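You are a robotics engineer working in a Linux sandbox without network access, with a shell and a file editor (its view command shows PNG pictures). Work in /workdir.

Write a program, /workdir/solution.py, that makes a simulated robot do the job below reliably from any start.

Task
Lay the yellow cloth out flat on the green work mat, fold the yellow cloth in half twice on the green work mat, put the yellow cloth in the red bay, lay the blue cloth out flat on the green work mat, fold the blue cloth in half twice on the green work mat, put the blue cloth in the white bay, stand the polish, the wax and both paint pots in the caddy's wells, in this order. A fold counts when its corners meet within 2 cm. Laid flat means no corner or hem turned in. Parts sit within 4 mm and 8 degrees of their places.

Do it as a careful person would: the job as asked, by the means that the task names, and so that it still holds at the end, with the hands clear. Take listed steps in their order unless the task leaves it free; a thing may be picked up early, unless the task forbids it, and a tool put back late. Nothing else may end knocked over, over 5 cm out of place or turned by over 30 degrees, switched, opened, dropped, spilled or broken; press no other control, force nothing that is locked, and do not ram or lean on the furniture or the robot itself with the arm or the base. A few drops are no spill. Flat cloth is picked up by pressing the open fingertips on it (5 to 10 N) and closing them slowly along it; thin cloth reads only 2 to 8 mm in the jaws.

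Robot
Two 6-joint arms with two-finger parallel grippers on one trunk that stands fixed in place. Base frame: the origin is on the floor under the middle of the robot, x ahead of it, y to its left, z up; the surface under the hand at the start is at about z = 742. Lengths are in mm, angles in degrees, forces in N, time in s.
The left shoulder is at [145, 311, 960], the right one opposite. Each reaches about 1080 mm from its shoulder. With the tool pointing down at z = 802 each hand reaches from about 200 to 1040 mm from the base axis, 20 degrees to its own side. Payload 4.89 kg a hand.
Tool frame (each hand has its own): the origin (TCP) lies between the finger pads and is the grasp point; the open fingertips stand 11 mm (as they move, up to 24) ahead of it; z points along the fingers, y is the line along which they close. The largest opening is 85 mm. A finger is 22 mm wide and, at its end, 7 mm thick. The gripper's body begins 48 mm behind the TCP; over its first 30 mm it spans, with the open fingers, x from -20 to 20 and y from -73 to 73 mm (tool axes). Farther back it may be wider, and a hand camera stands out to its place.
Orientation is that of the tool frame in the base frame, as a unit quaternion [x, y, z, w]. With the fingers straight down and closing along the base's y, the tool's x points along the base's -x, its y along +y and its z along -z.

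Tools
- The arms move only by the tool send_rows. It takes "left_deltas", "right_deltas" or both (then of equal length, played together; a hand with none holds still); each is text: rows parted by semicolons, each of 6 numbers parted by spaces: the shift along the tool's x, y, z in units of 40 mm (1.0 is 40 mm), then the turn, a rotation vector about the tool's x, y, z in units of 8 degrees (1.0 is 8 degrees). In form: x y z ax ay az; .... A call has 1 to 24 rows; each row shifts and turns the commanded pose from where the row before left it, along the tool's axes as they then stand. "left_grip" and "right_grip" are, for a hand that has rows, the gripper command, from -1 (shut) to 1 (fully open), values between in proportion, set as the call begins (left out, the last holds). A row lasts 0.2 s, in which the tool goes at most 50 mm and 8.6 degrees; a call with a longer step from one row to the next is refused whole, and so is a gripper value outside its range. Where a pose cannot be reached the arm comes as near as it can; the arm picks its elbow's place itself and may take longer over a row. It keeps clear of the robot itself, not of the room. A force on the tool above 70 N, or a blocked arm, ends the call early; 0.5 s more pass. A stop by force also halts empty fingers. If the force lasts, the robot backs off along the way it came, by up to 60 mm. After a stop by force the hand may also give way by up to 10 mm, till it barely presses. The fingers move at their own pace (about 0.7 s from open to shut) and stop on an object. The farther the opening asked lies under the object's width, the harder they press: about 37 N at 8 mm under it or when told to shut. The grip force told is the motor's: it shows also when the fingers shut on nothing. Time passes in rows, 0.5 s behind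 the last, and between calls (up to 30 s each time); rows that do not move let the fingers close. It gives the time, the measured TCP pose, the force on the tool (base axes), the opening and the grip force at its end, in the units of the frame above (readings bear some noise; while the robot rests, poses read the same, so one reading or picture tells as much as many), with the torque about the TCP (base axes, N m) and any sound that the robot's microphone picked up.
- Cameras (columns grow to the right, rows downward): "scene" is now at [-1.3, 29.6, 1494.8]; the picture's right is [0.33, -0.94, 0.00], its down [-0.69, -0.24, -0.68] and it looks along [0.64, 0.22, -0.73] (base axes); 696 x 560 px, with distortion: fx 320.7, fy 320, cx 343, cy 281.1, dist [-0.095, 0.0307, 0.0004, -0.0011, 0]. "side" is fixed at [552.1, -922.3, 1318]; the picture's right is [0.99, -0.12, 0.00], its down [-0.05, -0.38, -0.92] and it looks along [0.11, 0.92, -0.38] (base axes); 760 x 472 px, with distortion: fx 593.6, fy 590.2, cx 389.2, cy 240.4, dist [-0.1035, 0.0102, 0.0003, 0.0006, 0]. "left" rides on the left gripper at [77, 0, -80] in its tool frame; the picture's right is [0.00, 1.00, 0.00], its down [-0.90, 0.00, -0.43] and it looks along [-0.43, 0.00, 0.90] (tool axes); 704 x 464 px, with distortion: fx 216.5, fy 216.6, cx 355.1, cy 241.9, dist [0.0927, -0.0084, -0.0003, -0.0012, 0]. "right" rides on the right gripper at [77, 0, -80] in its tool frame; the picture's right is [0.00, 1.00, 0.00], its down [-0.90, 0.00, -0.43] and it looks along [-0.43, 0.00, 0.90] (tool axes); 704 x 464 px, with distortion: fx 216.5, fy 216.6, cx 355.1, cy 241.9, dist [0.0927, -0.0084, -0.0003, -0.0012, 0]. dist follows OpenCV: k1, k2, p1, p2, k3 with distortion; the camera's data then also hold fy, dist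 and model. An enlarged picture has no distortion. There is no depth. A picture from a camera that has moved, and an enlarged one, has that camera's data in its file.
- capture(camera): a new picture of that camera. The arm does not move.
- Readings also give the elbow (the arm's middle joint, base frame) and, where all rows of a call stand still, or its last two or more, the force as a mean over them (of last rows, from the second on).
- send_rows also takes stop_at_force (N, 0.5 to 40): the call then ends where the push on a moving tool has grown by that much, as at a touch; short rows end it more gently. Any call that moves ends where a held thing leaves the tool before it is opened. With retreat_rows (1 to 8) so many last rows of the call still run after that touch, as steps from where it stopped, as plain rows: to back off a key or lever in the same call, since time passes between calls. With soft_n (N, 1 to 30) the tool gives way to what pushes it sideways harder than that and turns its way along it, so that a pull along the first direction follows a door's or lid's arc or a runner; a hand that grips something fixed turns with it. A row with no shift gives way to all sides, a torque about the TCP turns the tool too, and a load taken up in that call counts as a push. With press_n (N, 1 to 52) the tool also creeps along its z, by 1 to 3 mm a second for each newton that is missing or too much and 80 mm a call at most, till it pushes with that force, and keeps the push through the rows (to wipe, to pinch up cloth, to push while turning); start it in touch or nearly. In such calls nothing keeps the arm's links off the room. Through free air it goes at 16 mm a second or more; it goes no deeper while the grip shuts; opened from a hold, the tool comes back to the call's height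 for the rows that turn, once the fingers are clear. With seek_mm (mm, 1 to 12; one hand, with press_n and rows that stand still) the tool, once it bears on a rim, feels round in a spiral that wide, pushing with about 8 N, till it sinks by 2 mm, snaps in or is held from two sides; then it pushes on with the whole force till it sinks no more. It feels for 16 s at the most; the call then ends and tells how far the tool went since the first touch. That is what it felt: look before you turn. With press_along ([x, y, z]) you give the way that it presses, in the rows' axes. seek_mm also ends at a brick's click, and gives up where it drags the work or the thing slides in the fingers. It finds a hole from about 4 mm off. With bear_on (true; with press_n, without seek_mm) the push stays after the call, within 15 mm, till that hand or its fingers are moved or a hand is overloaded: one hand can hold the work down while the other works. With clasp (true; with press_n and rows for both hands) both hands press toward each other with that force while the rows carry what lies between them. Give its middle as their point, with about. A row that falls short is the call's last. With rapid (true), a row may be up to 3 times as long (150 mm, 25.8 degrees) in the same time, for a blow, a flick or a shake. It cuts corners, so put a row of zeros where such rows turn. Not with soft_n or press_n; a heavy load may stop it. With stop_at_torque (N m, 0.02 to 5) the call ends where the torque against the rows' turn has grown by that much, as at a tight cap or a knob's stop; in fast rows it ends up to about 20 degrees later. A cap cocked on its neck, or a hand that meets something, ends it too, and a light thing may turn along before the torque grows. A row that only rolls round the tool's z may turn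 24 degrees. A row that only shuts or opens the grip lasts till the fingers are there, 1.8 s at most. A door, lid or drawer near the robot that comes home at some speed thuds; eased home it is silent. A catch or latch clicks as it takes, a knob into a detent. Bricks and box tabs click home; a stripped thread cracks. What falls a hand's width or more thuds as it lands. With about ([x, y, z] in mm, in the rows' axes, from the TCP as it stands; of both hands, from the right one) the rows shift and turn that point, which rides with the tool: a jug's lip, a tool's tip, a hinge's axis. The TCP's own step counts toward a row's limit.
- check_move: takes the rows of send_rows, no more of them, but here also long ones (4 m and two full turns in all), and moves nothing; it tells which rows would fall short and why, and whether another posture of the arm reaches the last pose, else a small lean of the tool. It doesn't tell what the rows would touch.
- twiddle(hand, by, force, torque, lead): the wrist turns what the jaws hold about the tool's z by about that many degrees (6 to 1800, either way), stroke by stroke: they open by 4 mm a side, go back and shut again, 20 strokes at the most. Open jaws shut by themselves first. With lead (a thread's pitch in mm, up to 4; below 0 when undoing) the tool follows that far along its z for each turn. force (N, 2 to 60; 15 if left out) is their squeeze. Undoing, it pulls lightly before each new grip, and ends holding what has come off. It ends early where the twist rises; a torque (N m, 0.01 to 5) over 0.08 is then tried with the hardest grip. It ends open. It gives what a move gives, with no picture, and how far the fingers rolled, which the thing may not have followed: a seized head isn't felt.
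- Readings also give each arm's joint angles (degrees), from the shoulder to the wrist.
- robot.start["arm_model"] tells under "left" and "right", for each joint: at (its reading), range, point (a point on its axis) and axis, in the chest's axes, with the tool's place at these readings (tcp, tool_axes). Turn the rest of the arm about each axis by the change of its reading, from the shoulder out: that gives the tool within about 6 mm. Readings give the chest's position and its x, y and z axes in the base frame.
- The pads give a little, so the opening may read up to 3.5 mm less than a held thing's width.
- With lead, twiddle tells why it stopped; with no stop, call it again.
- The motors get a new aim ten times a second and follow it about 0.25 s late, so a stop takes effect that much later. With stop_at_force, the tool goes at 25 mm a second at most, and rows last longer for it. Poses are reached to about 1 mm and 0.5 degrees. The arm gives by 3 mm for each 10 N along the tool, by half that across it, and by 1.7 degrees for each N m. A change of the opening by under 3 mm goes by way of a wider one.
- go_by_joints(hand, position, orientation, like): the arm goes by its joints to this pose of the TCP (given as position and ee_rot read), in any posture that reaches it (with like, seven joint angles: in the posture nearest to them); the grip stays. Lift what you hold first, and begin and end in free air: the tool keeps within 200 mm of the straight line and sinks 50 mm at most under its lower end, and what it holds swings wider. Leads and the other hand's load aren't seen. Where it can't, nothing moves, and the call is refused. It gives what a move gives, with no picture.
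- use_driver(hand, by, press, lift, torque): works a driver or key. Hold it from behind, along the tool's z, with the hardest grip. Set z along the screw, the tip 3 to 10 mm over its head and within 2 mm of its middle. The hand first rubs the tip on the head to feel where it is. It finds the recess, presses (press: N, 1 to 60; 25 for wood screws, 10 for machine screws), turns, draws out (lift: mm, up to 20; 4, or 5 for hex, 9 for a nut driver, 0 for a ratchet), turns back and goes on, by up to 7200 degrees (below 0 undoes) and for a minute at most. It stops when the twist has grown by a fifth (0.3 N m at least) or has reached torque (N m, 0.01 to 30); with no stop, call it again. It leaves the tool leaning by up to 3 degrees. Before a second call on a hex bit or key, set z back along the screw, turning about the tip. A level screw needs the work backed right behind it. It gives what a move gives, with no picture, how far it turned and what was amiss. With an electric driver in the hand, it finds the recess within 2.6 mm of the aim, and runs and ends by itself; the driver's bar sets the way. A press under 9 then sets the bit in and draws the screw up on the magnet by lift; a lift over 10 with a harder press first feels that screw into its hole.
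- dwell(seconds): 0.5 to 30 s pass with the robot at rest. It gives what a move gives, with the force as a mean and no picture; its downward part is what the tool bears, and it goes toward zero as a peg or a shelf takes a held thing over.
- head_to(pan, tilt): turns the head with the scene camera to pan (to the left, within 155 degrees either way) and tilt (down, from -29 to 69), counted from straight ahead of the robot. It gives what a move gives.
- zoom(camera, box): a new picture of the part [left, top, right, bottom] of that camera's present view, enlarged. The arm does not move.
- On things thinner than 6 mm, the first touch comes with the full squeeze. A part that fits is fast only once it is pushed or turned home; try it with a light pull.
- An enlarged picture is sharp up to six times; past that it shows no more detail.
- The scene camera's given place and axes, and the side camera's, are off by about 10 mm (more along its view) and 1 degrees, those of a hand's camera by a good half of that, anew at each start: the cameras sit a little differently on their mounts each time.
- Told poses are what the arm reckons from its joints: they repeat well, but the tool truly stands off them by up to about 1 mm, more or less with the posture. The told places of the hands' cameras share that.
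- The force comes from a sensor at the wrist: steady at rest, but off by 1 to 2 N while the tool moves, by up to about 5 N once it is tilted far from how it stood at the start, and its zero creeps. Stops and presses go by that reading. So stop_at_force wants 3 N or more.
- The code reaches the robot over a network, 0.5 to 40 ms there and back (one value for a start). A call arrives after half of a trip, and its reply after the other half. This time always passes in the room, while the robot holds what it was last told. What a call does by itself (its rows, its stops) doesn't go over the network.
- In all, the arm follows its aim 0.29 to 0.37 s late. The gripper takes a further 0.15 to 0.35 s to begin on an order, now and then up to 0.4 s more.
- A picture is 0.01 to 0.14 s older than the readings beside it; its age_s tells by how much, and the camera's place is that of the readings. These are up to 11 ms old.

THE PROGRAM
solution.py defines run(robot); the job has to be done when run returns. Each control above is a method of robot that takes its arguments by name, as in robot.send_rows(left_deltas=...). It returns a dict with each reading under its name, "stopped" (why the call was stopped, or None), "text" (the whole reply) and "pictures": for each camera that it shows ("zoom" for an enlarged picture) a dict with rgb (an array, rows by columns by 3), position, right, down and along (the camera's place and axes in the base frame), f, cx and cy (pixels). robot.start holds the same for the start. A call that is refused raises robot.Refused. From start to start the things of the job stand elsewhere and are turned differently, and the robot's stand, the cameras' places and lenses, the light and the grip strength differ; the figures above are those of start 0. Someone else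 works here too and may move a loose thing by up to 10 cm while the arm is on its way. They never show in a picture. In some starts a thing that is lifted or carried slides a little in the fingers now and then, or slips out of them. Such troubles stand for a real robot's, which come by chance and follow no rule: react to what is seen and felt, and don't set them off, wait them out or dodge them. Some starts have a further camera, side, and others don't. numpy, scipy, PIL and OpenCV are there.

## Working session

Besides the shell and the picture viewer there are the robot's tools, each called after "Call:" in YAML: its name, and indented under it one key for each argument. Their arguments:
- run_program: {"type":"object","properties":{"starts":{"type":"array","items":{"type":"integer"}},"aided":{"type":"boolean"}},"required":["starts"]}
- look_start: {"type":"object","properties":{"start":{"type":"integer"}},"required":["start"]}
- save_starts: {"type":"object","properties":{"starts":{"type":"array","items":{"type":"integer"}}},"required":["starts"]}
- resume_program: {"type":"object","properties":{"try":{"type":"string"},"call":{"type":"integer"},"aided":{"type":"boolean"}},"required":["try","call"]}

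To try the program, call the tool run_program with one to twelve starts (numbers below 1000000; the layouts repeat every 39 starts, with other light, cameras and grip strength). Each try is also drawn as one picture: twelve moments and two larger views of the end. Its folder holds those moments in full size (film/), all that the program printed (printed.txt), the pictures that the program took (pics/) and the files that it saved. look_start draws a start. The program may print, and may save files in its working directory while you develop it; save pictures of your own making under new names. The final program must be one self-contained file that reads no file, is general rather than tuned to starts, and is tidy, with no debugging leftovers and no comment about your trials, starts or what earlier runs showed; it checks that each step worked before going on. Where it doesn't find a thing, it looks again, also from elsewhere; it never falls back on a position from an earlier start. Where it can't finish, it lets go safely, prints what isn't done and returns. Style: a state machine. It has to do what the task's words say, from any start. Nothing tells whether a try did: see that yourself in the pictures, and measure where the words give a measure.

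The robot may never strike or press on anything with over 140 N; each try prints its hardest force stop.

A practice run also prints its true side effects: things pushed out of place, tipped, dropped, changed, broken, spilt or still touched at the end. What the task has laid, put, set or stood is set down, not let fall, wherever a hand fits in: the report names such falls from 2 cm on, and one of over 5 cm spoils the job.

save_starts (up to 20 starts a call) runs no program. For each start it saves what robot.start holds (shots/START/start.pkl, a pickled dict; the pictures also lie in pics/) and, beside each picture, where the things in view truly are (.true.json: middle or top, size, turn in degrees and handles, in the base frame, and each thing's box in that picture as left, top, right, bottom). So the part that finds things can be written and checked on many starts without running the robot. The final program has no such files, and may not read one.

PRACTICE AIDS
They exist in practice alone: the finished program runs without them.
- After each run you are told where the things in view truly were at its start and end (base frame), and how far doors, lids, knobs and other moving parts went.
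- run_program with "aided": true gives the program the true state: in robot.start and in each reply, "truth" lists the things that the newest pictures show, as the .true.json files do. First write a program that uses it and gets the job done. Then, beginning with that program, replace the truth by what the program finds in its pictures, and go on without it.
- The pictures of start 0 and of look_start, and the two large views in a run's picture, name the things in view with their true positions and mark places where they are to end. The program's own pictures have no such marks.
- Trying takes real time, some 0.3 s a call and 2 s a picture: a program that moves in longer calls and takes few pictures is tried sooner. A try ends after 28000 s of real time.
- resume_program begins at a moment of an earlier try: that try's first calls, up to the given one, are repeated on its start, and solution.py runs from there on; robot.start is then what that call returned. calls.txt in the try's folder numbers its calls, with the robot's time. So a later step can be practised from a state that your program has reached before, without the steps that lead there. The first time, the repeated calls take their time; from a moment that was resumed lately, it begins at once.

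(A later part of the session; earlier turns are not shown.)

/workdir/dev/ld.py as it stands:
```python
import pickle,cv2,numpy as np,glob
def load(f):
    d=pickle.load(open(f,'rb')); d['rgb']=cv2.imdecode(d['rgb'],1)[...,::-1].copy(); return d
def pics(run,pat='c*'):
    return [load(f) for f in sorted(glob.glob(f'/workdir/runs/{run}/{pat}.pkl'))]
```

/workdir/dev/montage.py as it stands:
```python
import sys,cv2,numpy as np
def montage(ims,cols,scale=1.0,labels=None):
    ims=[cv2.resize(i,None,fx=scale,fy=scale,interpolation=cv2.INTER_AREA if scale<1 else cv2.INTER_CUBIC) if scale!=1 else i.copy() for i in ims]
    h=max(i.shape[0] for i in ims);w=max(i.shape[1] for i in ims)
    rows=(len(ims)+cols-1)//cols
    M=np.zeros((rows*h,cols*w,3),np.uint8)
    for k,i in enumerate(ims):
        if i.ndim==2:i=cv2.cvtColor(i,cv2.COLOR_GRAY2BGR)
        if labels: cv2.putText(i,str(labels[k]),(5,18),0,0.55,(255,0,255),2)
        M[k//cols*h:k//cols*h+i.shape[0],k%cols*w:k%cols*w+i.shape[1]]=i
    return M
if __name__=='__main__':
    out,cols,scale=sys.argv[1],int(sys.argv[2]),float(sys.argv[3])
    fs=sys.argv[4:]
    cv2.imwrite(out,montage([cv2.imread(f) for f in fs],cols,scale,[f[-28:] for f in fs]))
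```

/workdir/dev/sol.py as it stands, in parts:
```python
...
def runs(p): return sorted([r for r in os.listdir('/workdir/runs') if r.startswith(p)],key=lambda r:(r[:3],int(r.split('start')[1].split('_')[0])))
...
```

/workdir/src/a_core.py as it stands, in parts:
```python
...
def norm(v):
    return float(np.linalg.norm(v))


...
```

View /tmp/m.png

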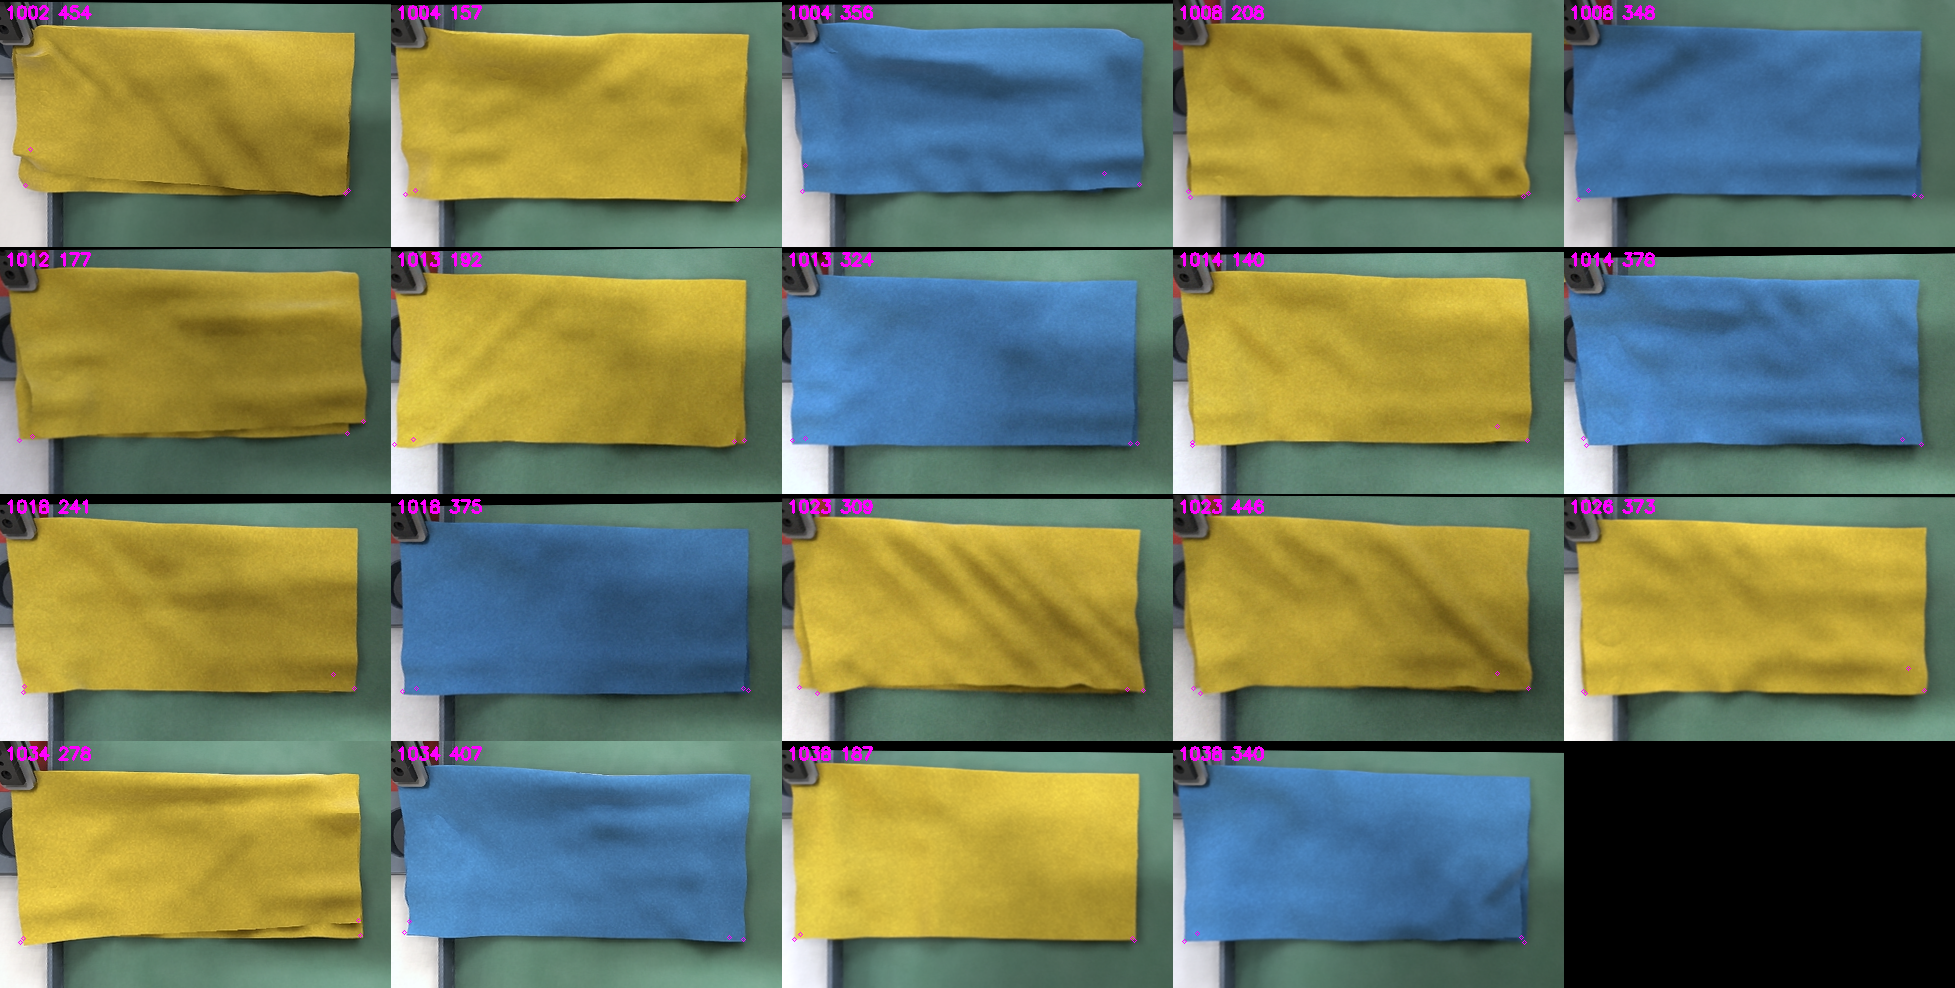

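```bash
cd /workdir; cat > /tmp/dg.py <<'E'
exec(open('/workdir/dev/sol.py').read())
import re
ab=dict(spread='S',trail='T',smooth='sm',stretch='st',to_brink='br',to_home='ho',turn_out='TO',fold_once='FOLD',make_room='ROOM',draw_clear='dc',check_square='',check_bay='')
for r in runs(sys.argv[1]):
    out=[];pc=None
    for l in open(f'/workdir/runs/{r}/log.txt'):
        m=re.search(r'\] ([YB]) inspect > (\w+) ([\d.]+)',l)
        if 'drawn' in l:
            w=l.split('drawn')[1].split()
            if int(w[1])>262: out.append(f'(dr{w[1]})')
        if '   stretch' in l: out.append('('+''.join(l.split('stretch')[1].split()[:2])+')')
        if not m: continue
        c=int(l[1:].split()[0]); col='blue' if m[1]=='B' else 'yellow'
        if col!=pc: out.append('\n  '+col); pc=col
        C=np.array(pickle.load(open(f'/workdir/runs/{r}/c{c:04d}_zoom.pkl','rb'))['truth'][col+' cloth']['own_corners']); a,b=norm(C[0]-C[2]),norm(C[1]-C[3])
        if max(a,b)>325: out.append(f'{a-350:.0f}/{b-350:.0f}{ab[m[2]]}' if min(a,b)>290 else ('[02]' if a>b else '[13]'))
    print(r[9:],' '.join(out))
E
python3 /tmp/dg.py 093
```

```text
54 
  yellow (dr278) [13] -19/-49S -11/-44sm 2/-37st (23) 2/-37st (23) -0/-41st (23) 1/-46S [02] (dr301) [02] [02] [02] [02] [02] [02] (dr300) [02]
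1002 
  yellow [02] 2/-39sm 7/-54br [02] [02] -25/-20br -24/-40br -23/-44TO -32/-10br -30/-8TO [02] (dr299) [02] [02] (dr283) [02] -10/-44sm 8/-34st (31) 7/-27br 4/-32TO 6/-10ho 6/-12FOLD
1004 
  yellow (dr299) [02] [02] -19/-29sm 9/-4st (23) 12/0FOLD 
  blue [02] [02] -8/-34sm 9/-11br 3/-20sm 8/-13br 5/-15TO 5/-1ho 5/-5FOLD [02] [02]
1008 
  yellow (dr299) [13] (10) [13] (10) -58/-24st (10) -41/-23S -2/-15sm 5/3FOLD 
  blue [02] [02] -17/-20sm 13/0FOLD
1012 
  yellow [02] 5/-42st (10) 5/-42st (10) 5/-42st (10) 5/-42S 7/-3FOLD 
  blue (dr301) (dr266) -34/-3br -31/-6TO 12/-54S
1013 
  yellow [02] 2/-54ho -2/-50st (31) 3/-10st (21) 7/-11st (23) 7/-11S 2/-18sm 11/-5FOLD 
  blue [02] (dr299) [02] [02] -17/-22sm 11/-2FOLD
1014 
  yellow -7/-27sm 14/-5FOLD 
  blue (dr296) [02] [02] (dr300) [02] (dr292) -12/-44sm 5/-16st (31) 5/-5st (10) 8/-5FOLD (dr298) [02] [02]
1018 
  yellow [02] [02] -2/-32sm 12/-18br 9/-22br 11/-21br 7/-29TO -10/-4br -9/-7br -10/-21TO -7/4ho -5/1st (20) 8/3FOLD 
  blue [02] [02] -0/-21sm 13/0FOLD (dr297)
1023 
  yellow [02] (dr300) [02] [02] [02] [02] [02] [02] -8/-15sm 12/-8FOLD [02] [02] 1/-52sm 9/-17st (31) 9/-6FOLD
1026 
  yellow -8/-17sm -2/-14st (20) -5/-12br -8/-13TO (dr264) (dr299) [02] [02] [02] 4/-25sm 12/-10st (23) 14/-15FOLD -10/-34st (23) 5/-19st (10) 10/-13FOLD 
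  blue (dr300) [02] [02]
1034 
  yellow [02] (dr299) [02] (dr278) [02] -8/-26sm 12/-11st (20) 12/0FOLD -2/-18st (10) 7/-7st (23) 11/-0FOLD -6/-24S 1/-15sm 13/6FOLD 
  blue [02] (dr299) [02] [02] 4/-24sm 11/-4st (31) 12/2FOLD
1038 
  yellow (dr281) -11/-29sm 7/-2br 4/-8TO 8/10ho 7/9FOLD 
  blue -15/-43S -14/-26sm 9/-3FOLD
```

```bash
cd /workdir && wc -l src/* && cat src/f_cloth*
```

```text
  358 src/a_core.py
  110 src/b_survey.py
  101 src/c_things.py
  101 src/d_outline.py
  263 src/e_bench.py
  560 src/f_cloth.py
  249 src/g_job.py
 1742 total


# ---------------------------------------------------------------- handling a cloth

LANE_Y = 80.0                   # the middle of the strip of the mat on which cloths are laid
HEAPS = {"yellow": (-60, 340), "blue": (140, 340)}      # where to look first, in the mat's frame
OUTWARD = {LEFT: 1, RIGHT: -1}
PINCH = 30.0                    # the fingers' opening before a pinch
SPLAY = {LEFT: 15.0, RIGHT: 25.0}

# Ways to lay what hangs from the hands: advance, height, and the fingertips' trailing lean.
# The last two are swings, a row to each point: they throw the hem out, so that it lands flat.
TRAIL_WAY = ((0, 370, 0), (30, 330, 0), (110, 285, 0), (210, 200, 0), (340, 50, -15), (370, 20, -15))
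SPREAD_WAY = ((265, 285, 0), (155, 290, 0), (45, 282, 0), (155, 225, 0), (180, 95, -8), (245, 42, -15),
              (285, 26, -15), (305, 18, -15))
FOLD_WAY = ((160, 168, 0), (135, 170, 0), (30, 170, 0), (108, 90, 15), (128, 30, 30), (165, 20, 30), (180, 12, 30))
OVERHANG = 21.0                 # so far cloth juts out over a rim without drooping
FLAT_TILT = 48.0                # the hand's lean as it takes cloth from the side
ARCH = (77, 68, 59, 49)         # the openings through which the fingers push up an arch
TAIL = 48.0                     # a trailed square follows the hand like a point so far behind it
WRIST_NEAR = 312.0              # a wrist nearer than this meets the trunk


def placed(hold, frame, height, lean=(0, 0)):
    """The poses of hands that stand as the hold ({hand: pose}) says within a frame."""
    return {h: tilted(pose(frame.at(p[:2]), height, p[3] + frame.yaw, *p[4:]), lean) for h, p in hold.items()}


def laying(hold, start, direction, way):
    """The stations that lay a hanging cloth from a start frame on, along a direction in that frame."""
    ahead, stations = turned(direction, start.yaw), []
    for advance, height, lean in way:
        place = start.centre + advance * ahead
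        if ahead[0] < -0.7:
            lean = min(lean, np.degrees((place[0] - WRIST_NEAR) / 266))
        stations.append(placed(hold, Frame(place, start.yaw), height, -lean * ahead))
    return stations


def abreast(span):
    """The hold of two hands side by side, leaning apart where they are close."""
    return {h: pose([0, side * span / 2], 0, -90 * side, SPLAY[h] * ramp(span, 205, 130)) for h, side in OUTWARD.items()}


class Cloth:
    """Spreads, folds and puts away the cloth of one colour."""

    def __init__(self, bench, colour):
        self.bench, self.arms, self.colour = bench, bench.arms, colour
        self.outline = self.view = None
        self.centre = None              # where it should lie
        self.held_at = []               # where the hands last let go of it
        self.ear = None                 # the place and the gap of a corner that is being taken to the mat's edge
        self.sense = 0                  # the sense in which it was just spread
        self.layers = 1                 # how thick it was last laid
        self.tried = Counter()          # what was tried since it was last laid
        self.lifts = self.misses = self.near_misses = self.folds = 0
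        self.random = np.random.default_rng(0)

    def trace(self, centre, half, level):
        """Takes the outline of the cloth, as lying on that level, from where the camera is."""
        SPY[0].tag = 'look ' + self.colour  # DBG
        self.view = self.bench.eye.enlarged(centre, half)
        SPY[0].tag = ''  # DBG
        rim = cloth_rim(self.view, self.colour, centre, half + 100, self.bench.caddy, level)
        self.outline = None if rim is None else Outline(rim)
        return self.outline

    def look(self, centre, half, height, level=2.0):
        """Takes the outline from above, with the hands clear of the cloth."""
        poses = [pose(centre + [45, 0], h) for h in range(height, height - 101, -20)]
        above = next((p for p in poses if self.arms.reaches(LEFT, p)), None)
        above = self.bench.vantage(poses[-1][:2], poses[-1][2]) if above is None else above
        self.arms.travel({LEFT: above, RIGHT: self.bench.aside()}, 85)
        return self.trace(centre, half, level)

    def find(self):
        """Looks for the cloth where it should lie, else elsewhere; and again, if it is off the picture's middle."""
        places = list(self.bench.mat.at([HEAPS[self.colour], (0, LANE_Y + 20), (-160, 100), (0, -150)]))
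        for centre in places if self.centre is None else [self.centre] + places[1:] + places[:1]:
            for _ in range(3):
                if self.look(centre, 225, 330) is None:
                    break
                if np.abs(self.outline.rim - centre).max() < 185:
                    return self.outline
                offset = self.bench.mat.offsets((self.outline.rim.min(axis=0) + self.outline.rim.max(axis=0)) / 2)
                centre, last = self.bench.mat.at(np.clip(offset, [-200, -200], [150, 350])), centre
                if norm(centre - last) < 30:
                    return self.outline
        if self.outline is None:
            raise Setback(f"the {self.colour} cloth is not to be seen")
        return self.outline

    def carry(self, stations, spare=0, **options):
        """Takes the held cloth through stations, with the tools leaning where reach needs it."""
        hands = [h for h in HANDS if h in stations[0]]
        for station, hand in itertools.product(stations, hands):
            leaned = self.arms.leaned(hand, station[hand], spare)
            station[hand] = station[hand] if leaned is None else leaned
        self.check_hold(hands)
        self.arms.follow(stations, **options)
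        self.check_hold(hands)

    def swing(self, stations):
        self.carry(stations[:1], 30, step=25, rest=2)
        t = self.arms.readings['time_s']  # DBG
        self.carry(stations[1:], 30, step=145, rapid=True)
        DBG('   swing', round(self.arms.readings['time_s'] - t - 0.2 * len(stations), 2))

    def check_hold(self, hands):
        if min(self.arms.width(h) for h in hands) < 1.0:
            raise Slipped(f"the {self.colour} cloth is not in the fingers")

    def press(self, grips, force):
        """Sets the fingertips on the cloth and lowers them till they push with that force.

        An arm that is drawn in is stiff, and pushes less.
        """
        arms = self.arms
        touch = {h: raised(p, 2 + heel(p)) for h, p in grips.items()}
        wanted = {h: np.interp(arm_shape(h, p)[1], [300, 500], [0.7 * force, force]) for h, p in grips.items()}
        arms.follow([{h: raised(p, 9) for h, p in touch.items()}], step=20, rest=4)
        free = {h: arms.force(h)[2] for h in grips}
        arms.follow([touch], step=3, stop_at_force=8, rest=3)
        for _ in range(10):
            lack = {h: wanted[h] - arms.force(h)[2] + free[h] for h in grips if arms.aims[h][2] > touch[h][2] - 9}
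            lack = {h: newtons for h, newtons in lack.items() if not -3 < newtons < 1}
            if not lack:
                return
            arms.follow([{h: raised(arms.aims[h], -np.clip(newtons / 3.5, -1, 2.5)) for h, newtons in lack.items()}],
                        rest=3)

    def pinch(self, grips, opening=PINCH):
        """Presses the open fingertips on the cloth under them and closes them along it."""
        arms = self.arms
        for force, least in ((5.5, 1.35), (8.0, 1.0)):
            self.press(grips, force)
            arms.stay(list(grips), opening=0)
            DBG('   shut', *[(h[0], round(arm_shape(h, p)[1]), round(p[4]), round(arms.pose(h)[2], 1), arms.force(h)[2], arms.width(h)) for h, p in grips.items()])
            grips = {h: p for h, p in grips.items() if arms.width(h) < least}
            if not grips:
                return
            arms.follow([{h: raised(p, 25) for h, p in grips.items()}], step=8, opening=opening, rest=0)
        raise Setback("the fingers missed the cloth")

    def pick_up(self, grips, destination):
        """Pinches the cloth in order to lay it anew."""
        self.lifts += 1
        self.arms.travel({h: raised(p, 55) for h, p in grips.items()}, PINCH, rest=0)
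        self.pinch(grips)
        self.centre, self.held_at, self.ear = destination, [], None
        self.sense, self.layers, self.tried = 0, 1, Counter()

    def grip_at(self, hand, vertex, side, facing):
        """What speaks against pinching at a vertex, along its hem on one side (1 or -1), and the pose for it.

        A pinch leaves a crease. Along a hem that does no harm; across a corner it turns the corner in.
        """
        square, choices = ramp(vertex.angle, 50, 80), []
        place = vertex.place + (34 - 7 * square) * turned(vertex.inward, -16 * side * square)
        yaw = facing + wrap(bearing(vertex.inward) + side * (15 + 30 * square) - facing, 180)
        for turn in range(-20, 21, 10) if self.bench.room_at(place) else ():
            ends = self.arms.pitched(hand, [pose(place, self.bench.level(place) + h, yaw + turn) for h in (0, 60)])
            if ends is not None:
                ahead = np.clip(ends[0][4], -8, 8) * heading(yaw + turn)
                choices.append(((turn / 25) ** 2 + (ends[0][4] / 50) ** 2,
                                shifted(ends[0], ahead * (ahead @ vertex.inward > 0))))
        return min(choices, key=lambda choice: choice[0], default=(np.inf, None))

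    def promise(self, vertex):
        """How likely a vertex is to be one of the cloth's own corners; folds bring them to the far left."""
        x, y = self.outline.frame.offsets(vertex.place)
        return vertex.corner + (self.layers > 1) * (0.6 * np.sign(x) + 0.3 * np.sign(y))

    def choose_point(self):
        """The best grip for the left hand alone (at a likely corner, else anywhere), and its vertex."""
        outline, choices = self.outline, []
        spots = list(outline.vertices)
        for place in outline.rim[::40]:
            inward = unit(outline.frame.centre - place)
            spots += [Vertex(0, place + depth * inward, inward, 0, -0.55 - depth / 100) for depth in (0, 35)]
        for spot, side in itertools.product(spots, (1, -1)):
            cost, grip = self.grip_at(LEFT, spot, side, 0)
            if grip is not None and outline.depth(grip[:2]) > 5:
                choices.append((self.promise(spot) - cost + self.random.normal(0, 0.1), grip, spot))
        if not choices:
            raise Setback(f"the {self.colour} cloth is out of reach")
        return max(choices, key=lambda choice: choice[0])[1:]

    def trail(self, grip, vertex):
        """Lifts the cloth by one point till it hangs, and trails it out across the mat."""
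        mat = self.bench.mat
        start = Frame(mat.at([-30, 330]), mat.yaw + 7)
        hold = {LEFT: pose([0, 0], 0, np.clip(wrap(grip[3] + 90 - bearing(vertex.inward)), -135, 135))}
        self.pick_up({LEFT: grip}, start.at([0, -225]))
        self.carry([{LEFT: pose(grip[:2] + share * (start.centre - grip[:2]), height, grip[3]), "step": step}
                    for share, height, step in ((0.1, 120, 25), (0.6, 370, 35))], rest=0)
        self.carry(laying(hold, start, [0, -1], TRAIL_WAY), step=22)
        self.arms.withdraw([LEFT])

    def crowds(self, view):
        """Whether the picture shows this cloth on the part of the mat that the other one needs."""
        mat = self.bench.mat
        rim = cloth_rim(view, self.colour, mat.at([0, 170]), 300, self.bench.caddy)
        if rim is None or mat.offsets(rim)[:, 1].min() > 255:
            return False
        self.centre = rim.mean(axis=0)
        return True

    def set_aside(self):
        """Lifts the cloth by one point and lowers it in a heap beside the mat."""
        grip, place = self.choose_point()[0], self.bench.mat.at([130, 410])
        above = tilted(pose(place, 385), [0, 24])
        self.pick_up({LEFT: grip}, None)
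        self.carry([{LEFT: p} for p in (raised(grip, 100), pose(grip, 385), above, raised(above, -345))], step=25)
        self.arms.withdraw([LEFT])

    def choose_pair(self):
        """The best grips for both hands, at best at the ends of a hem that hung free, and the sense to lay in.

        The sense is 1 away from the robot and -1 toward it; the cloth keeps its upper side up.
        """
        outline, choices = self.outline, []
        for right, left in itertools.permutations(outline.vertices, 2):
            span, turn = norm(left.place - right.place), wrap(bearing(left.place - right.place) - 90)
            if span < 150 or not -80 < turn < 100:
                continue
            costs, grips = zip(*(self.grip_at(h, v, np.copysign(1, across(v.inward) @ heading(facing)), facing)
                                 for h, v, facing in ((LEFT, left, turn - 90), (RIGHT, right, turn + 90))))
            hem = ramp(outline.waviness(left, right), 25, 10) * ramp(abs(span - 240), 45, 20)
            again = sum(norm(v.place - place) < 55 for v in (left, right) for place in self.held_at)
            merit = ((self.promise(left) + self.promise(right)) * (1 + 0.5 * hem) + hem + min(span, 260) / 200
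                     - 2 * left.corner * right.corner * ramp(span, 265, 285) - 0.5 * again ** 2
                     - sum(costs) - (turn / 150) ** 2 + self.random.normal(0, 0.1))
            if np.isfinite(merit) and hand_gap(dict(zip(HANDS, grips))) > 20:
                sense = -np.copysign(1, (left.inward + right.inward) @ heading(turn))
                choices.append((merit, dict(zip(HANDS, grips)), sense))
        return max(choices, key=lambda choice: choice[0])[1:] if choices else None

    def spread(self, grips, sense):
        """Lifts the cloth by two points, draws it out between them and lays it on the mat."""
        mat = self.bench.mat
        line = grips[LEFT][:2] - grips[RIGHT][:2]
        middle, span, turn = grips[RIGHT][:2] + line / 2, norm(line) - 4, wrap(bearing(line) - 90 - mat.yaw)
        farthest = min(np.clip(790 - mat.centre[0], 140, 205), self.bench.free_depth() - 45)
        nearest = max(WRIST_NEAR + 45 - mat.centre[0], -230)
        start = Frame(mat.at([nearest if sense > 0 else farthest, LANE_Y]), mat.yaw)
        aloft, stations = placed(abreast(span), start, 0), []
        for share, height in ((0, 40), (0.1, 120), (0.25, 200), (0.5, 265), (0.75, 280), (1, 280)):
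            frame = Frame(middle + share * (start.at([SPREAD_WAY[0][0] * sense, 0]) - middle), mat.yaw + (1 - share) * turn)
            stations.append({h: np.r_[p[:3], grips[h][3:] + share * (aloft[h][3:] - grips[h][3:])]
                             for h, p in placed(abreast(span), frame, height).items()} | {"step": 28})
        self.pick_up(grips, start.at([205 * sense, 0]))
        self.carry(stations, rest=3)
        if self.outline.open < 0.85:
            span = self.draw_out(span)
        self.swing(laying(abreast(span), start, [sense, 0], SPREAD_WAY))
< truncated lines 267-310 >
...[2] + heel(p) - heel(way[0])) for p in way] for h, way in leaning.items()}

    def stroke(self, ways):
        """Draws the cloth along the mat with the fingertips, by ways of equal length."""
        ways = self.touch(ways, 3.5)
        stations = [dict(zip(ways, raised(np.array(both), -0.7)), step=7) for both in zip(*ways.values())]
        self.arms.follow(stations + [{h: raised(way[-1], 30) for h, way in ways.items()}], step=15, rest=0)

    def slide(self, corners, shifts):
        """Slides two corners (the left hand's and the right hand's) by shifts ({hand: shift})."""
        starts = {h: pose(self.inside(corner), 0, -90 * OUTWARD[h]) for h, corner in zip(HANDS, corners)}
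        self.stroke({h: [p, shifted(p, shifts[h])] for h, p in starts.items()})

    def expect(self, shift, turn=0.0):
        """Notes how the cloth is about to be slid."""
        start = self.outline.frame
        self.centre, self.sense = start.centre + shift, 0
        end = Frame(self.centre, start.yaw + turn)
        self.held_at = [end.at(start.offsets(p)) for p in self.held_at]
        self.ear = self.ear and (end.at(start.offsets(self.ear[0])), self.ear[1])

    def hemmed_in(self):
        """A likely corner at which the fingers have no room, if there is one."""
        return next((v.place for v in self.outline.vertices
                     if v.angle < 112 and not self.bench.room_at(v.place + 20 * v.inward)), None)

    def draw_clear(self):
        """Slides the cloth by its opposite side, away from what hems a corner in."""
        corner, room_at = self.hemmed_in(), self.bench.room_at
        shift = 65 * unit(self.outline.frame.centre - corner)
        for place in corner + np.outer(np.linspace(4, 1, 20), shift):
            if self.outline.depth(place) > 20 and room_at(place) and room_at(place + shift):
                self.expect(shift)
                self.stroke({LEFT: [pose(place, 0), pose(place + shift, 0)]})
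                return

    def worst_corner(self):
        """The number and the gap of the corner that is most turned in. One that stands up may look flat for a while."""
        gaps = self.outline.gaps.copy()
        if self.ear is not None:
            known = np.linalg.norm(self.outline.corners - self.ear[0], axis=1).argmin()
            gaps[known] = max(gaps[known], self.ear[1])
        return gaps.argmax(), gaps.max()

    def glide(self, goal):
        """Slides the flat cloth as a whole toward a frame, by a quarter turn at most."""
        start = self.outline.frame
        half = np.clip(goal.yaw - start.yaw, -90, 90) / 2
        way = np.linspace([*start.centre, -half], [*goal.centre, half], int(abs(half) / 7) + 2)
        self.expect(goal.centre - start.centre, 2 * half)
        self.stroke({h: [pose([x, y] + side * 102 * heading(85 + turn), 0, turn - 60 * side) for x, y, turn in way]
                     for h, side in OUTWARD.items()})

    def home(self):
        """Where the cloth should lie to be folded."""
        mat = self.bench.mat
        return Frame(mat.at([np.clip(560 - mat.centre[0], -50, 40), LANE_Y]), mat.yaw)

    def brink(self):
        """Where the cloth should lie for its turned-in corner to jut out over the mat's left edge."""
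        mat, (corner, gap) = self.bench.mat, self.worst_corner()
        x = min(mat.offsets(self.home().centre)[0], 15)
        y = MAT_HALF[1] - SIDE / 2 ** 0.5 + 2 * max(gap, 16) + 20
        return Frame(mat.at([x, y]), mat.yaw + wrap(90 - bearing(SQUARE[corner])))

    def to_brink(self):
        goal, (corner, gap) = self.brink(), self.worst_corner()
        self.ear = self.outline.corners[corner], gap
        self.glide(goal)

    def turn_out(self):
        """Draws the corner that juts out back onto the mat, under a fingertip that hovers just above the cloth.

        The mat's edge catches a tip that is turned under, and the finger one that is turned over.
        """
        arms, mat = self.arms, self.bench.mat
        x, y = mat.offsets(self.outline.corners[self.worst_corner()[0]])
        back = turned([0, MAT_HALF[1] - 36 - y], mat.yaw)
        pull = pose(mat.at([x, y - 290]), 0, 60)
        ways = self.touch({LEFT: [pose(mat.at([x, MAT_HALF[1] - 17]), 0, mat.yaw)],
                           RIGHT: [pull, shifted(pull, back)]}, 2.5)
        hover = np.r_[ways[LEFT][0][:2], arms.pose(LEFT)[2] + 1.0, ways[LEFT][0][3:]]
        start, end = (raised(p, -2) for p in ways[RIGHT])
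        self.ear = None
        self.expect(back)
        arms.follow([{LEFT: hover, RIGHT: start}, {RIGHT: end, "step": 4},
                     {LEFT: raised(hover, 30), RIGHT: raised(end, 30)}], step=15, rest=0)

    def inside(self, corner):
        """A place just inside the corner of that number, and past its tip if that is turned in."""
        place, gap = self.outline.corners[corner], self.outline.gaps[corner]
        return place + (24 + 2.2 * gap * (gap > 7)) * unit(self.outline.corners.mean(axis=0) - place)

    def smooth(self):
        """Slides the cloth back by its trailing corners, which pulls out the pleat along the hem that was held."""
        back, corners = -60 * self.sense * heading(self.bench.mat.yaw), (3, 0) if self.sense > 0 else (2, 1)
        self.expect(0.7 * back)
        self.slide(corners, dict.fromkeys(HANDS, back))

    def stretch(self):
        """Draws apart the two corners that lack most of their distance, which pulls out wrinkles."""
        corners = self.outline.corners

        def lack(ends):
            return norm(SQUARE[ends[0]] - SQUARE[ends[1]]) * 0.512 * SIDE - norm(corners[ends[0]] - corners[ends[1]])

        left, right = max((2, 0), (3, 1), (2, 1), (3, 0), (2, 3), (1, 0), key=lack)
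        shift = np.clip(lack((left, right)), 6, 50) / 2 * unit(corners[left] - corners[right])
        DBG('   stretch', left, right, shift)
        self.slide((left, right), {h: OUTWARD[h] * shift for h in HANDS})

    def midline(self, first):
        """The rim's points in the middles of a side and of the opposite one."""
        corners = np.roll(self.outline.corners, -first, axis=0)
        ends = corners[:2].mean(axis=0), corners[2:].mean(axis=0)
        return [self.outline.crossing(end, ends[1] - ends[0]) for end in ends]

    def overweight(self, hand):
        """How much farther the cloth reaches to one side of the fingers than to the other."""
        view = View(self.arms.robot.capture(camera=hand)["pictures"][hand])
        p = self.arms.pose(hand)
        band = view.sample(at_height(Frame(p[:2], p[3]).at(grid([0, 0], (20, 150), 1.0)), 2))
        along = np.flatnonzero(colour_mask(band, self.colour, 0.7).sum(axis=0) > 8) - 150
        DBG('    along', hand[0], along[[0, -1]] if len(along) else None)
        return along[0] + along[-1] if len(along) else np.inf

    def fold_once(self):
        """Lifts the flat cloth by its middle line, so that it hangs folded, and lays it as a strip.

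        The strip's right end juts out over the caddy's rim, where a finger can get under both
        its layers. The right hand keeps hold of the fold there.
        """
        arms, caddy = self.arms, self.bench.caddy
        right, left = self.midline(0)
        frame = Frame((right + left) / 2, bearing(left - right) - 90)
        hold = {h: pose([0, OUTWARD[h] * (norm(left - right) / 2 - 12)], 0, -90) for h in HANDS}
        grips = {h: arms.pitched(h, [p, raised(p, FOLD_WAY[0][1])], 24) for h, p in placed(hold, frame, 0).items()}
        if any(ends is None or not self.bench.room_at(ends[0][:2]) for ends in grips.values()):
            raise Setback(f"the {self.colour} cloth lies out of reach for a fold")
        hems_x = max(78, WRIST_NEAR + 312 - caddy.centre[0])
        start = Frame(caddy.at([hems_x + 68, BAY_HALF - OVERHANG + norm(left - right) / 2]), caddy.yaw)
        way = laying(hold, start, [-1, 0], FOLD_WAY)
        for station in way:
            station[RIGHT][2] += np.interp(station[RIGHT][2], [12, 112], [CADDY_TOP + 4, 0])
        arms.travel({h: raised(ends[0], 14) for h, ends in grips.items()}, 36)
        before = np.array([self.overweight(h) for h in HANDS])
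        if np.abs(before).max() > 30:
            raise Setback(f"the {self.colour} cloth is no longer where it was")
        self.pinch({h: ends[0] for h, ends in grips.items()}, 36)
        after = np.array([self.overweight(h) for h in HANDS])
        DBG('   overweight', before, after - before)
        if np.abs(after - before).max() > 12:
            raise Setback(f"the fingers took the {self.colour} cloth off its middle")
        self.centre, self.layers = start.at([-110, 0]), 2
        self.carry([{h: ends[1] for h, ends in grips.items()} | {"step": 16}], rest=0)
        self.swing(way)
        self.arms.withdraw([LEFT])
        held = way[-1][RIGHT]
        arms.move(RIGHT, tilted(pose(held, held[2], caddy.yaw - 90), 45 * heading(caddy.yaw)), rest=0)

    def look_at_strip(self):
        """The corners of the strip that the right hand holds: far right, far left and near left."""
        centre = self.arms.aims[RIGHT][:2] + [50, 115]
        self.arms.travel({LEFT: self.bench.vantage(centre + [110, 30], 220)}, 85)
        if self.trace(centre, 170, 4) is None:
            raise Setback(f"the {self.colour} cloth is not to be seen")
        corners = self.outline.corners[1:].copy()
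        corners[0] = self.view.ground(self.view.pixels(at_height(corners[0], 4)), CADDY_TOP + 2)
        return corners

    def grasp_flat(self, corner):
        """Takes the corner that juts out over the rim from the side; returns the hand's yaw for that."""
        arms, caddy = self.arms, self.bench.caddy
        x, y = caddy.offsets(corner) + [-15, 17]
        nail, ahead = caddy.at([max(x, 52), min(y, BAY_HALF - 6)]), heading(caddy.yaw + 90)
        for yaw in caddy.yaw + np.r_[15, -190:-211:-2]:
            pointing = heading(wrap(yaw, 180) + 90)
            grip = tilted(pose(nail + 14 * pointing, CADDY_FLOOR + 21, yaw), FLAT_TILT * pointing)
            ready = shifted(grip, -22 * ahead)
            if arms.reaches(LEFT, ready) and (yaw < -90 or arm_shape(LEFT, ready)[1] < 780):
                break
        else:
            raise Setback(f"the end of the {self.colour} cloth is out of reach")
        arms.move(LEFT, self.bench.vantage(nail + [40, 130], 170, max(yaw, -150)), rest=0)
        arms.follow([{LEFT: raised(ready, 45)}, {LEFT: ready, "step": 10}, {LEFT: grip, "step": 6},
                     {LEFT: raised(grip, 12), "step": 6}], opening=42)
        TIPS(SPY[0], 'in', LEFT, (235, 150, 475, 350))  # DBG
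        arms.stay([LEFT], opening=0)
        DBG('   flat', round(yaw), round(x), round(y), arms.width(LEFT), round(hand_gap(arms.aims)))
        return yaw

    def fold_twice(self, corners):
        """Turns the strip's right half over onto its left half, like a page."""
        arms, ahead = self.arms, heading(self.bench.caddy.yaw)
        yaw = self.grasp_flat(corners[0])
        end = bearing(corners[1] - corners[2])
        starts = {h: arms.aims[h][:2] for h in HANDS}
        goals = dict(zip(HANDS, Frame(corners[1], end).at([[-15, -30], [-114, -19]])))
        stations = []
        for angle in (18, 35, 50, 70, 90, 110, 130, 150, 165, 180):
            cos, sin = heading(angle)
            share, twist = (1 - cos) / 2, (1 - cos) * (-15 if yaw > -90 else 22)
            at = {h: pose(starts[h] + share * (goals[h] - starts[h]), 40 - 25 * share + 72 * sin) for h in HANDS}
            at[LEFT][3], at[RIGHT][3] = yaw + twist, bearing(ahead) - 90 + angle
            lean = (FLAT_TILT - 78 * share) * heading(wrap(yaw, 180) + twist + 90) - 10 * sin * ahead
            stations.append({LEFT: tilted(at[LEFT], lean), RIGHT: tilted(at[RIGHT], 45 * ahead), "step": 14})
        self.carry(stations, rest=2)
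        self.centre, self.layers = Frame(corners[1], end).at([-62, -62]), 4
        arms.follow([{h: raised(arms.aims[h], 4) for h in HANDS}], opening=16, rest=0)
        arms.withdraw(HANDS, 16)
        arms.move(RIGHT, shifted(arms.aims[RIGHT], [30, -110]), rest=0)

    def grasp_fold(self, fold, inward):
        """Takes all layers of the last fold from the side, while the left hand pushes it up into an arch."""
        arms, yaw = self.arms, bearing(inward)
        arching = pose(fold + 15 * inward, 0, yaw - 180, 37)
        grip = tilted(pose(fold + 26 * inward, 15.8, yaw - 90), FLAT_TILT * inward)
        ready = shifted(grip, -28 * inward)
        if not (self.bench.room_at(fold - 25 * inward) and arms.reaches(LEFT, arching) and arms.reaches(RIGHT, grip)):
            raise Setback(f"there is no room for the fingers at the {self.colour} cloth")
        arms.travel({LEFT: raised(arching, 40), RIGHT: raised(ready, 40)}, ARCH[0], rest=0)
        arms.move(RIGHT, raised(ready, 40), opening=30)
        self.press({LEFT: opened(arching, ARCH[0])}, 11)
        arching += arms.aims[LEFT] - opened(arching, ARCH[0])
        for opening in ARCH[1:]:
            arms.move(LEFT, opened(arching, opening), opening=opening)
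        TIPS(SPY[0], 'arch', RIGHT, (215, 130, 495, 370))  # DBG
        arms.move(RIGHT, ready, grip, step=9)
        DBG('   arch', arms.force(LEFT), arms.force(RIGHT)); TIPS(SPY[0], 'arch', RIGHT, (215, 130, 495, 370))
        arms.stay([RIGHT], opening=0)
        arms.withdraw([LEFT], ARCH[1])
        arms.move(LEFT, self.bench.vantage(self.bench.mat.at([-40, 230]), 200), rest=0)
        DBG('   held', arms.width(RIGHT)); TIPS(SPY[0], 'arch', RIGHT, (215, 130, 495, 370))

    def put_away(self):
        """Takes the folded cloth by its last fold and trails it low over the rim into its bay."""
        bay, inward = self.bay(), across(unit(self.outline.corners[1] - self.outline.corners[0]))
        self.grasp_fold(self.midline(0)[0], inward)
        grip = self.arms.aims[RIGHT]
        tail = grip[:2] + TAIL * inward
        knots = np.array([tail, tail - 60 * inward, bay.at([0, 170]), bay.at([0, 110])])
        shares = np.linspace(0, 1, 11)[:, None]
        tails = shares ** [0, 1, 2, 3] * (1 - shares) ** [3, 2, 1, 0] * [1, 3, 3, 1] @ knots
        tails = np.vstack([tails, bay.at([[0, y] for y in np.linspace(90, TAIL - 47, 5)])])
        stations = []
        for tail, course in zip(tails[1:], np.gradient(tails, axis=0)[1:]):
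            place = tail + TAIL * unit(course)
            height = min(50, 25 + 0.8 * norm(place - grip[:2]), 19 + 0.6 * norm(tail - tails[-1]))
            tilt = min(38, np.degrees((place[0] - WRIST_NEAR) / 266) / max(-unit(course)[0], 0.01))
            stations.append({RIGHT: pose(place, height, bearing(-course) - 90, 0, tilt), "step": 12})
        stations[-1][RIGHT][5] = 28
        self.carry(stations)
        self.centre = bay.centre
        self.arms.withdraw([RIGHT], 22)

    def unevenness(self):
        return unevenness(self.view, self.outline.frame, np.maximum(self.outline.half - 20, 10))

    def bay(self):
        return Frame(self.bench.caddy.at(BAYS[self.colour]), self.bench.caddy.yaw)
```

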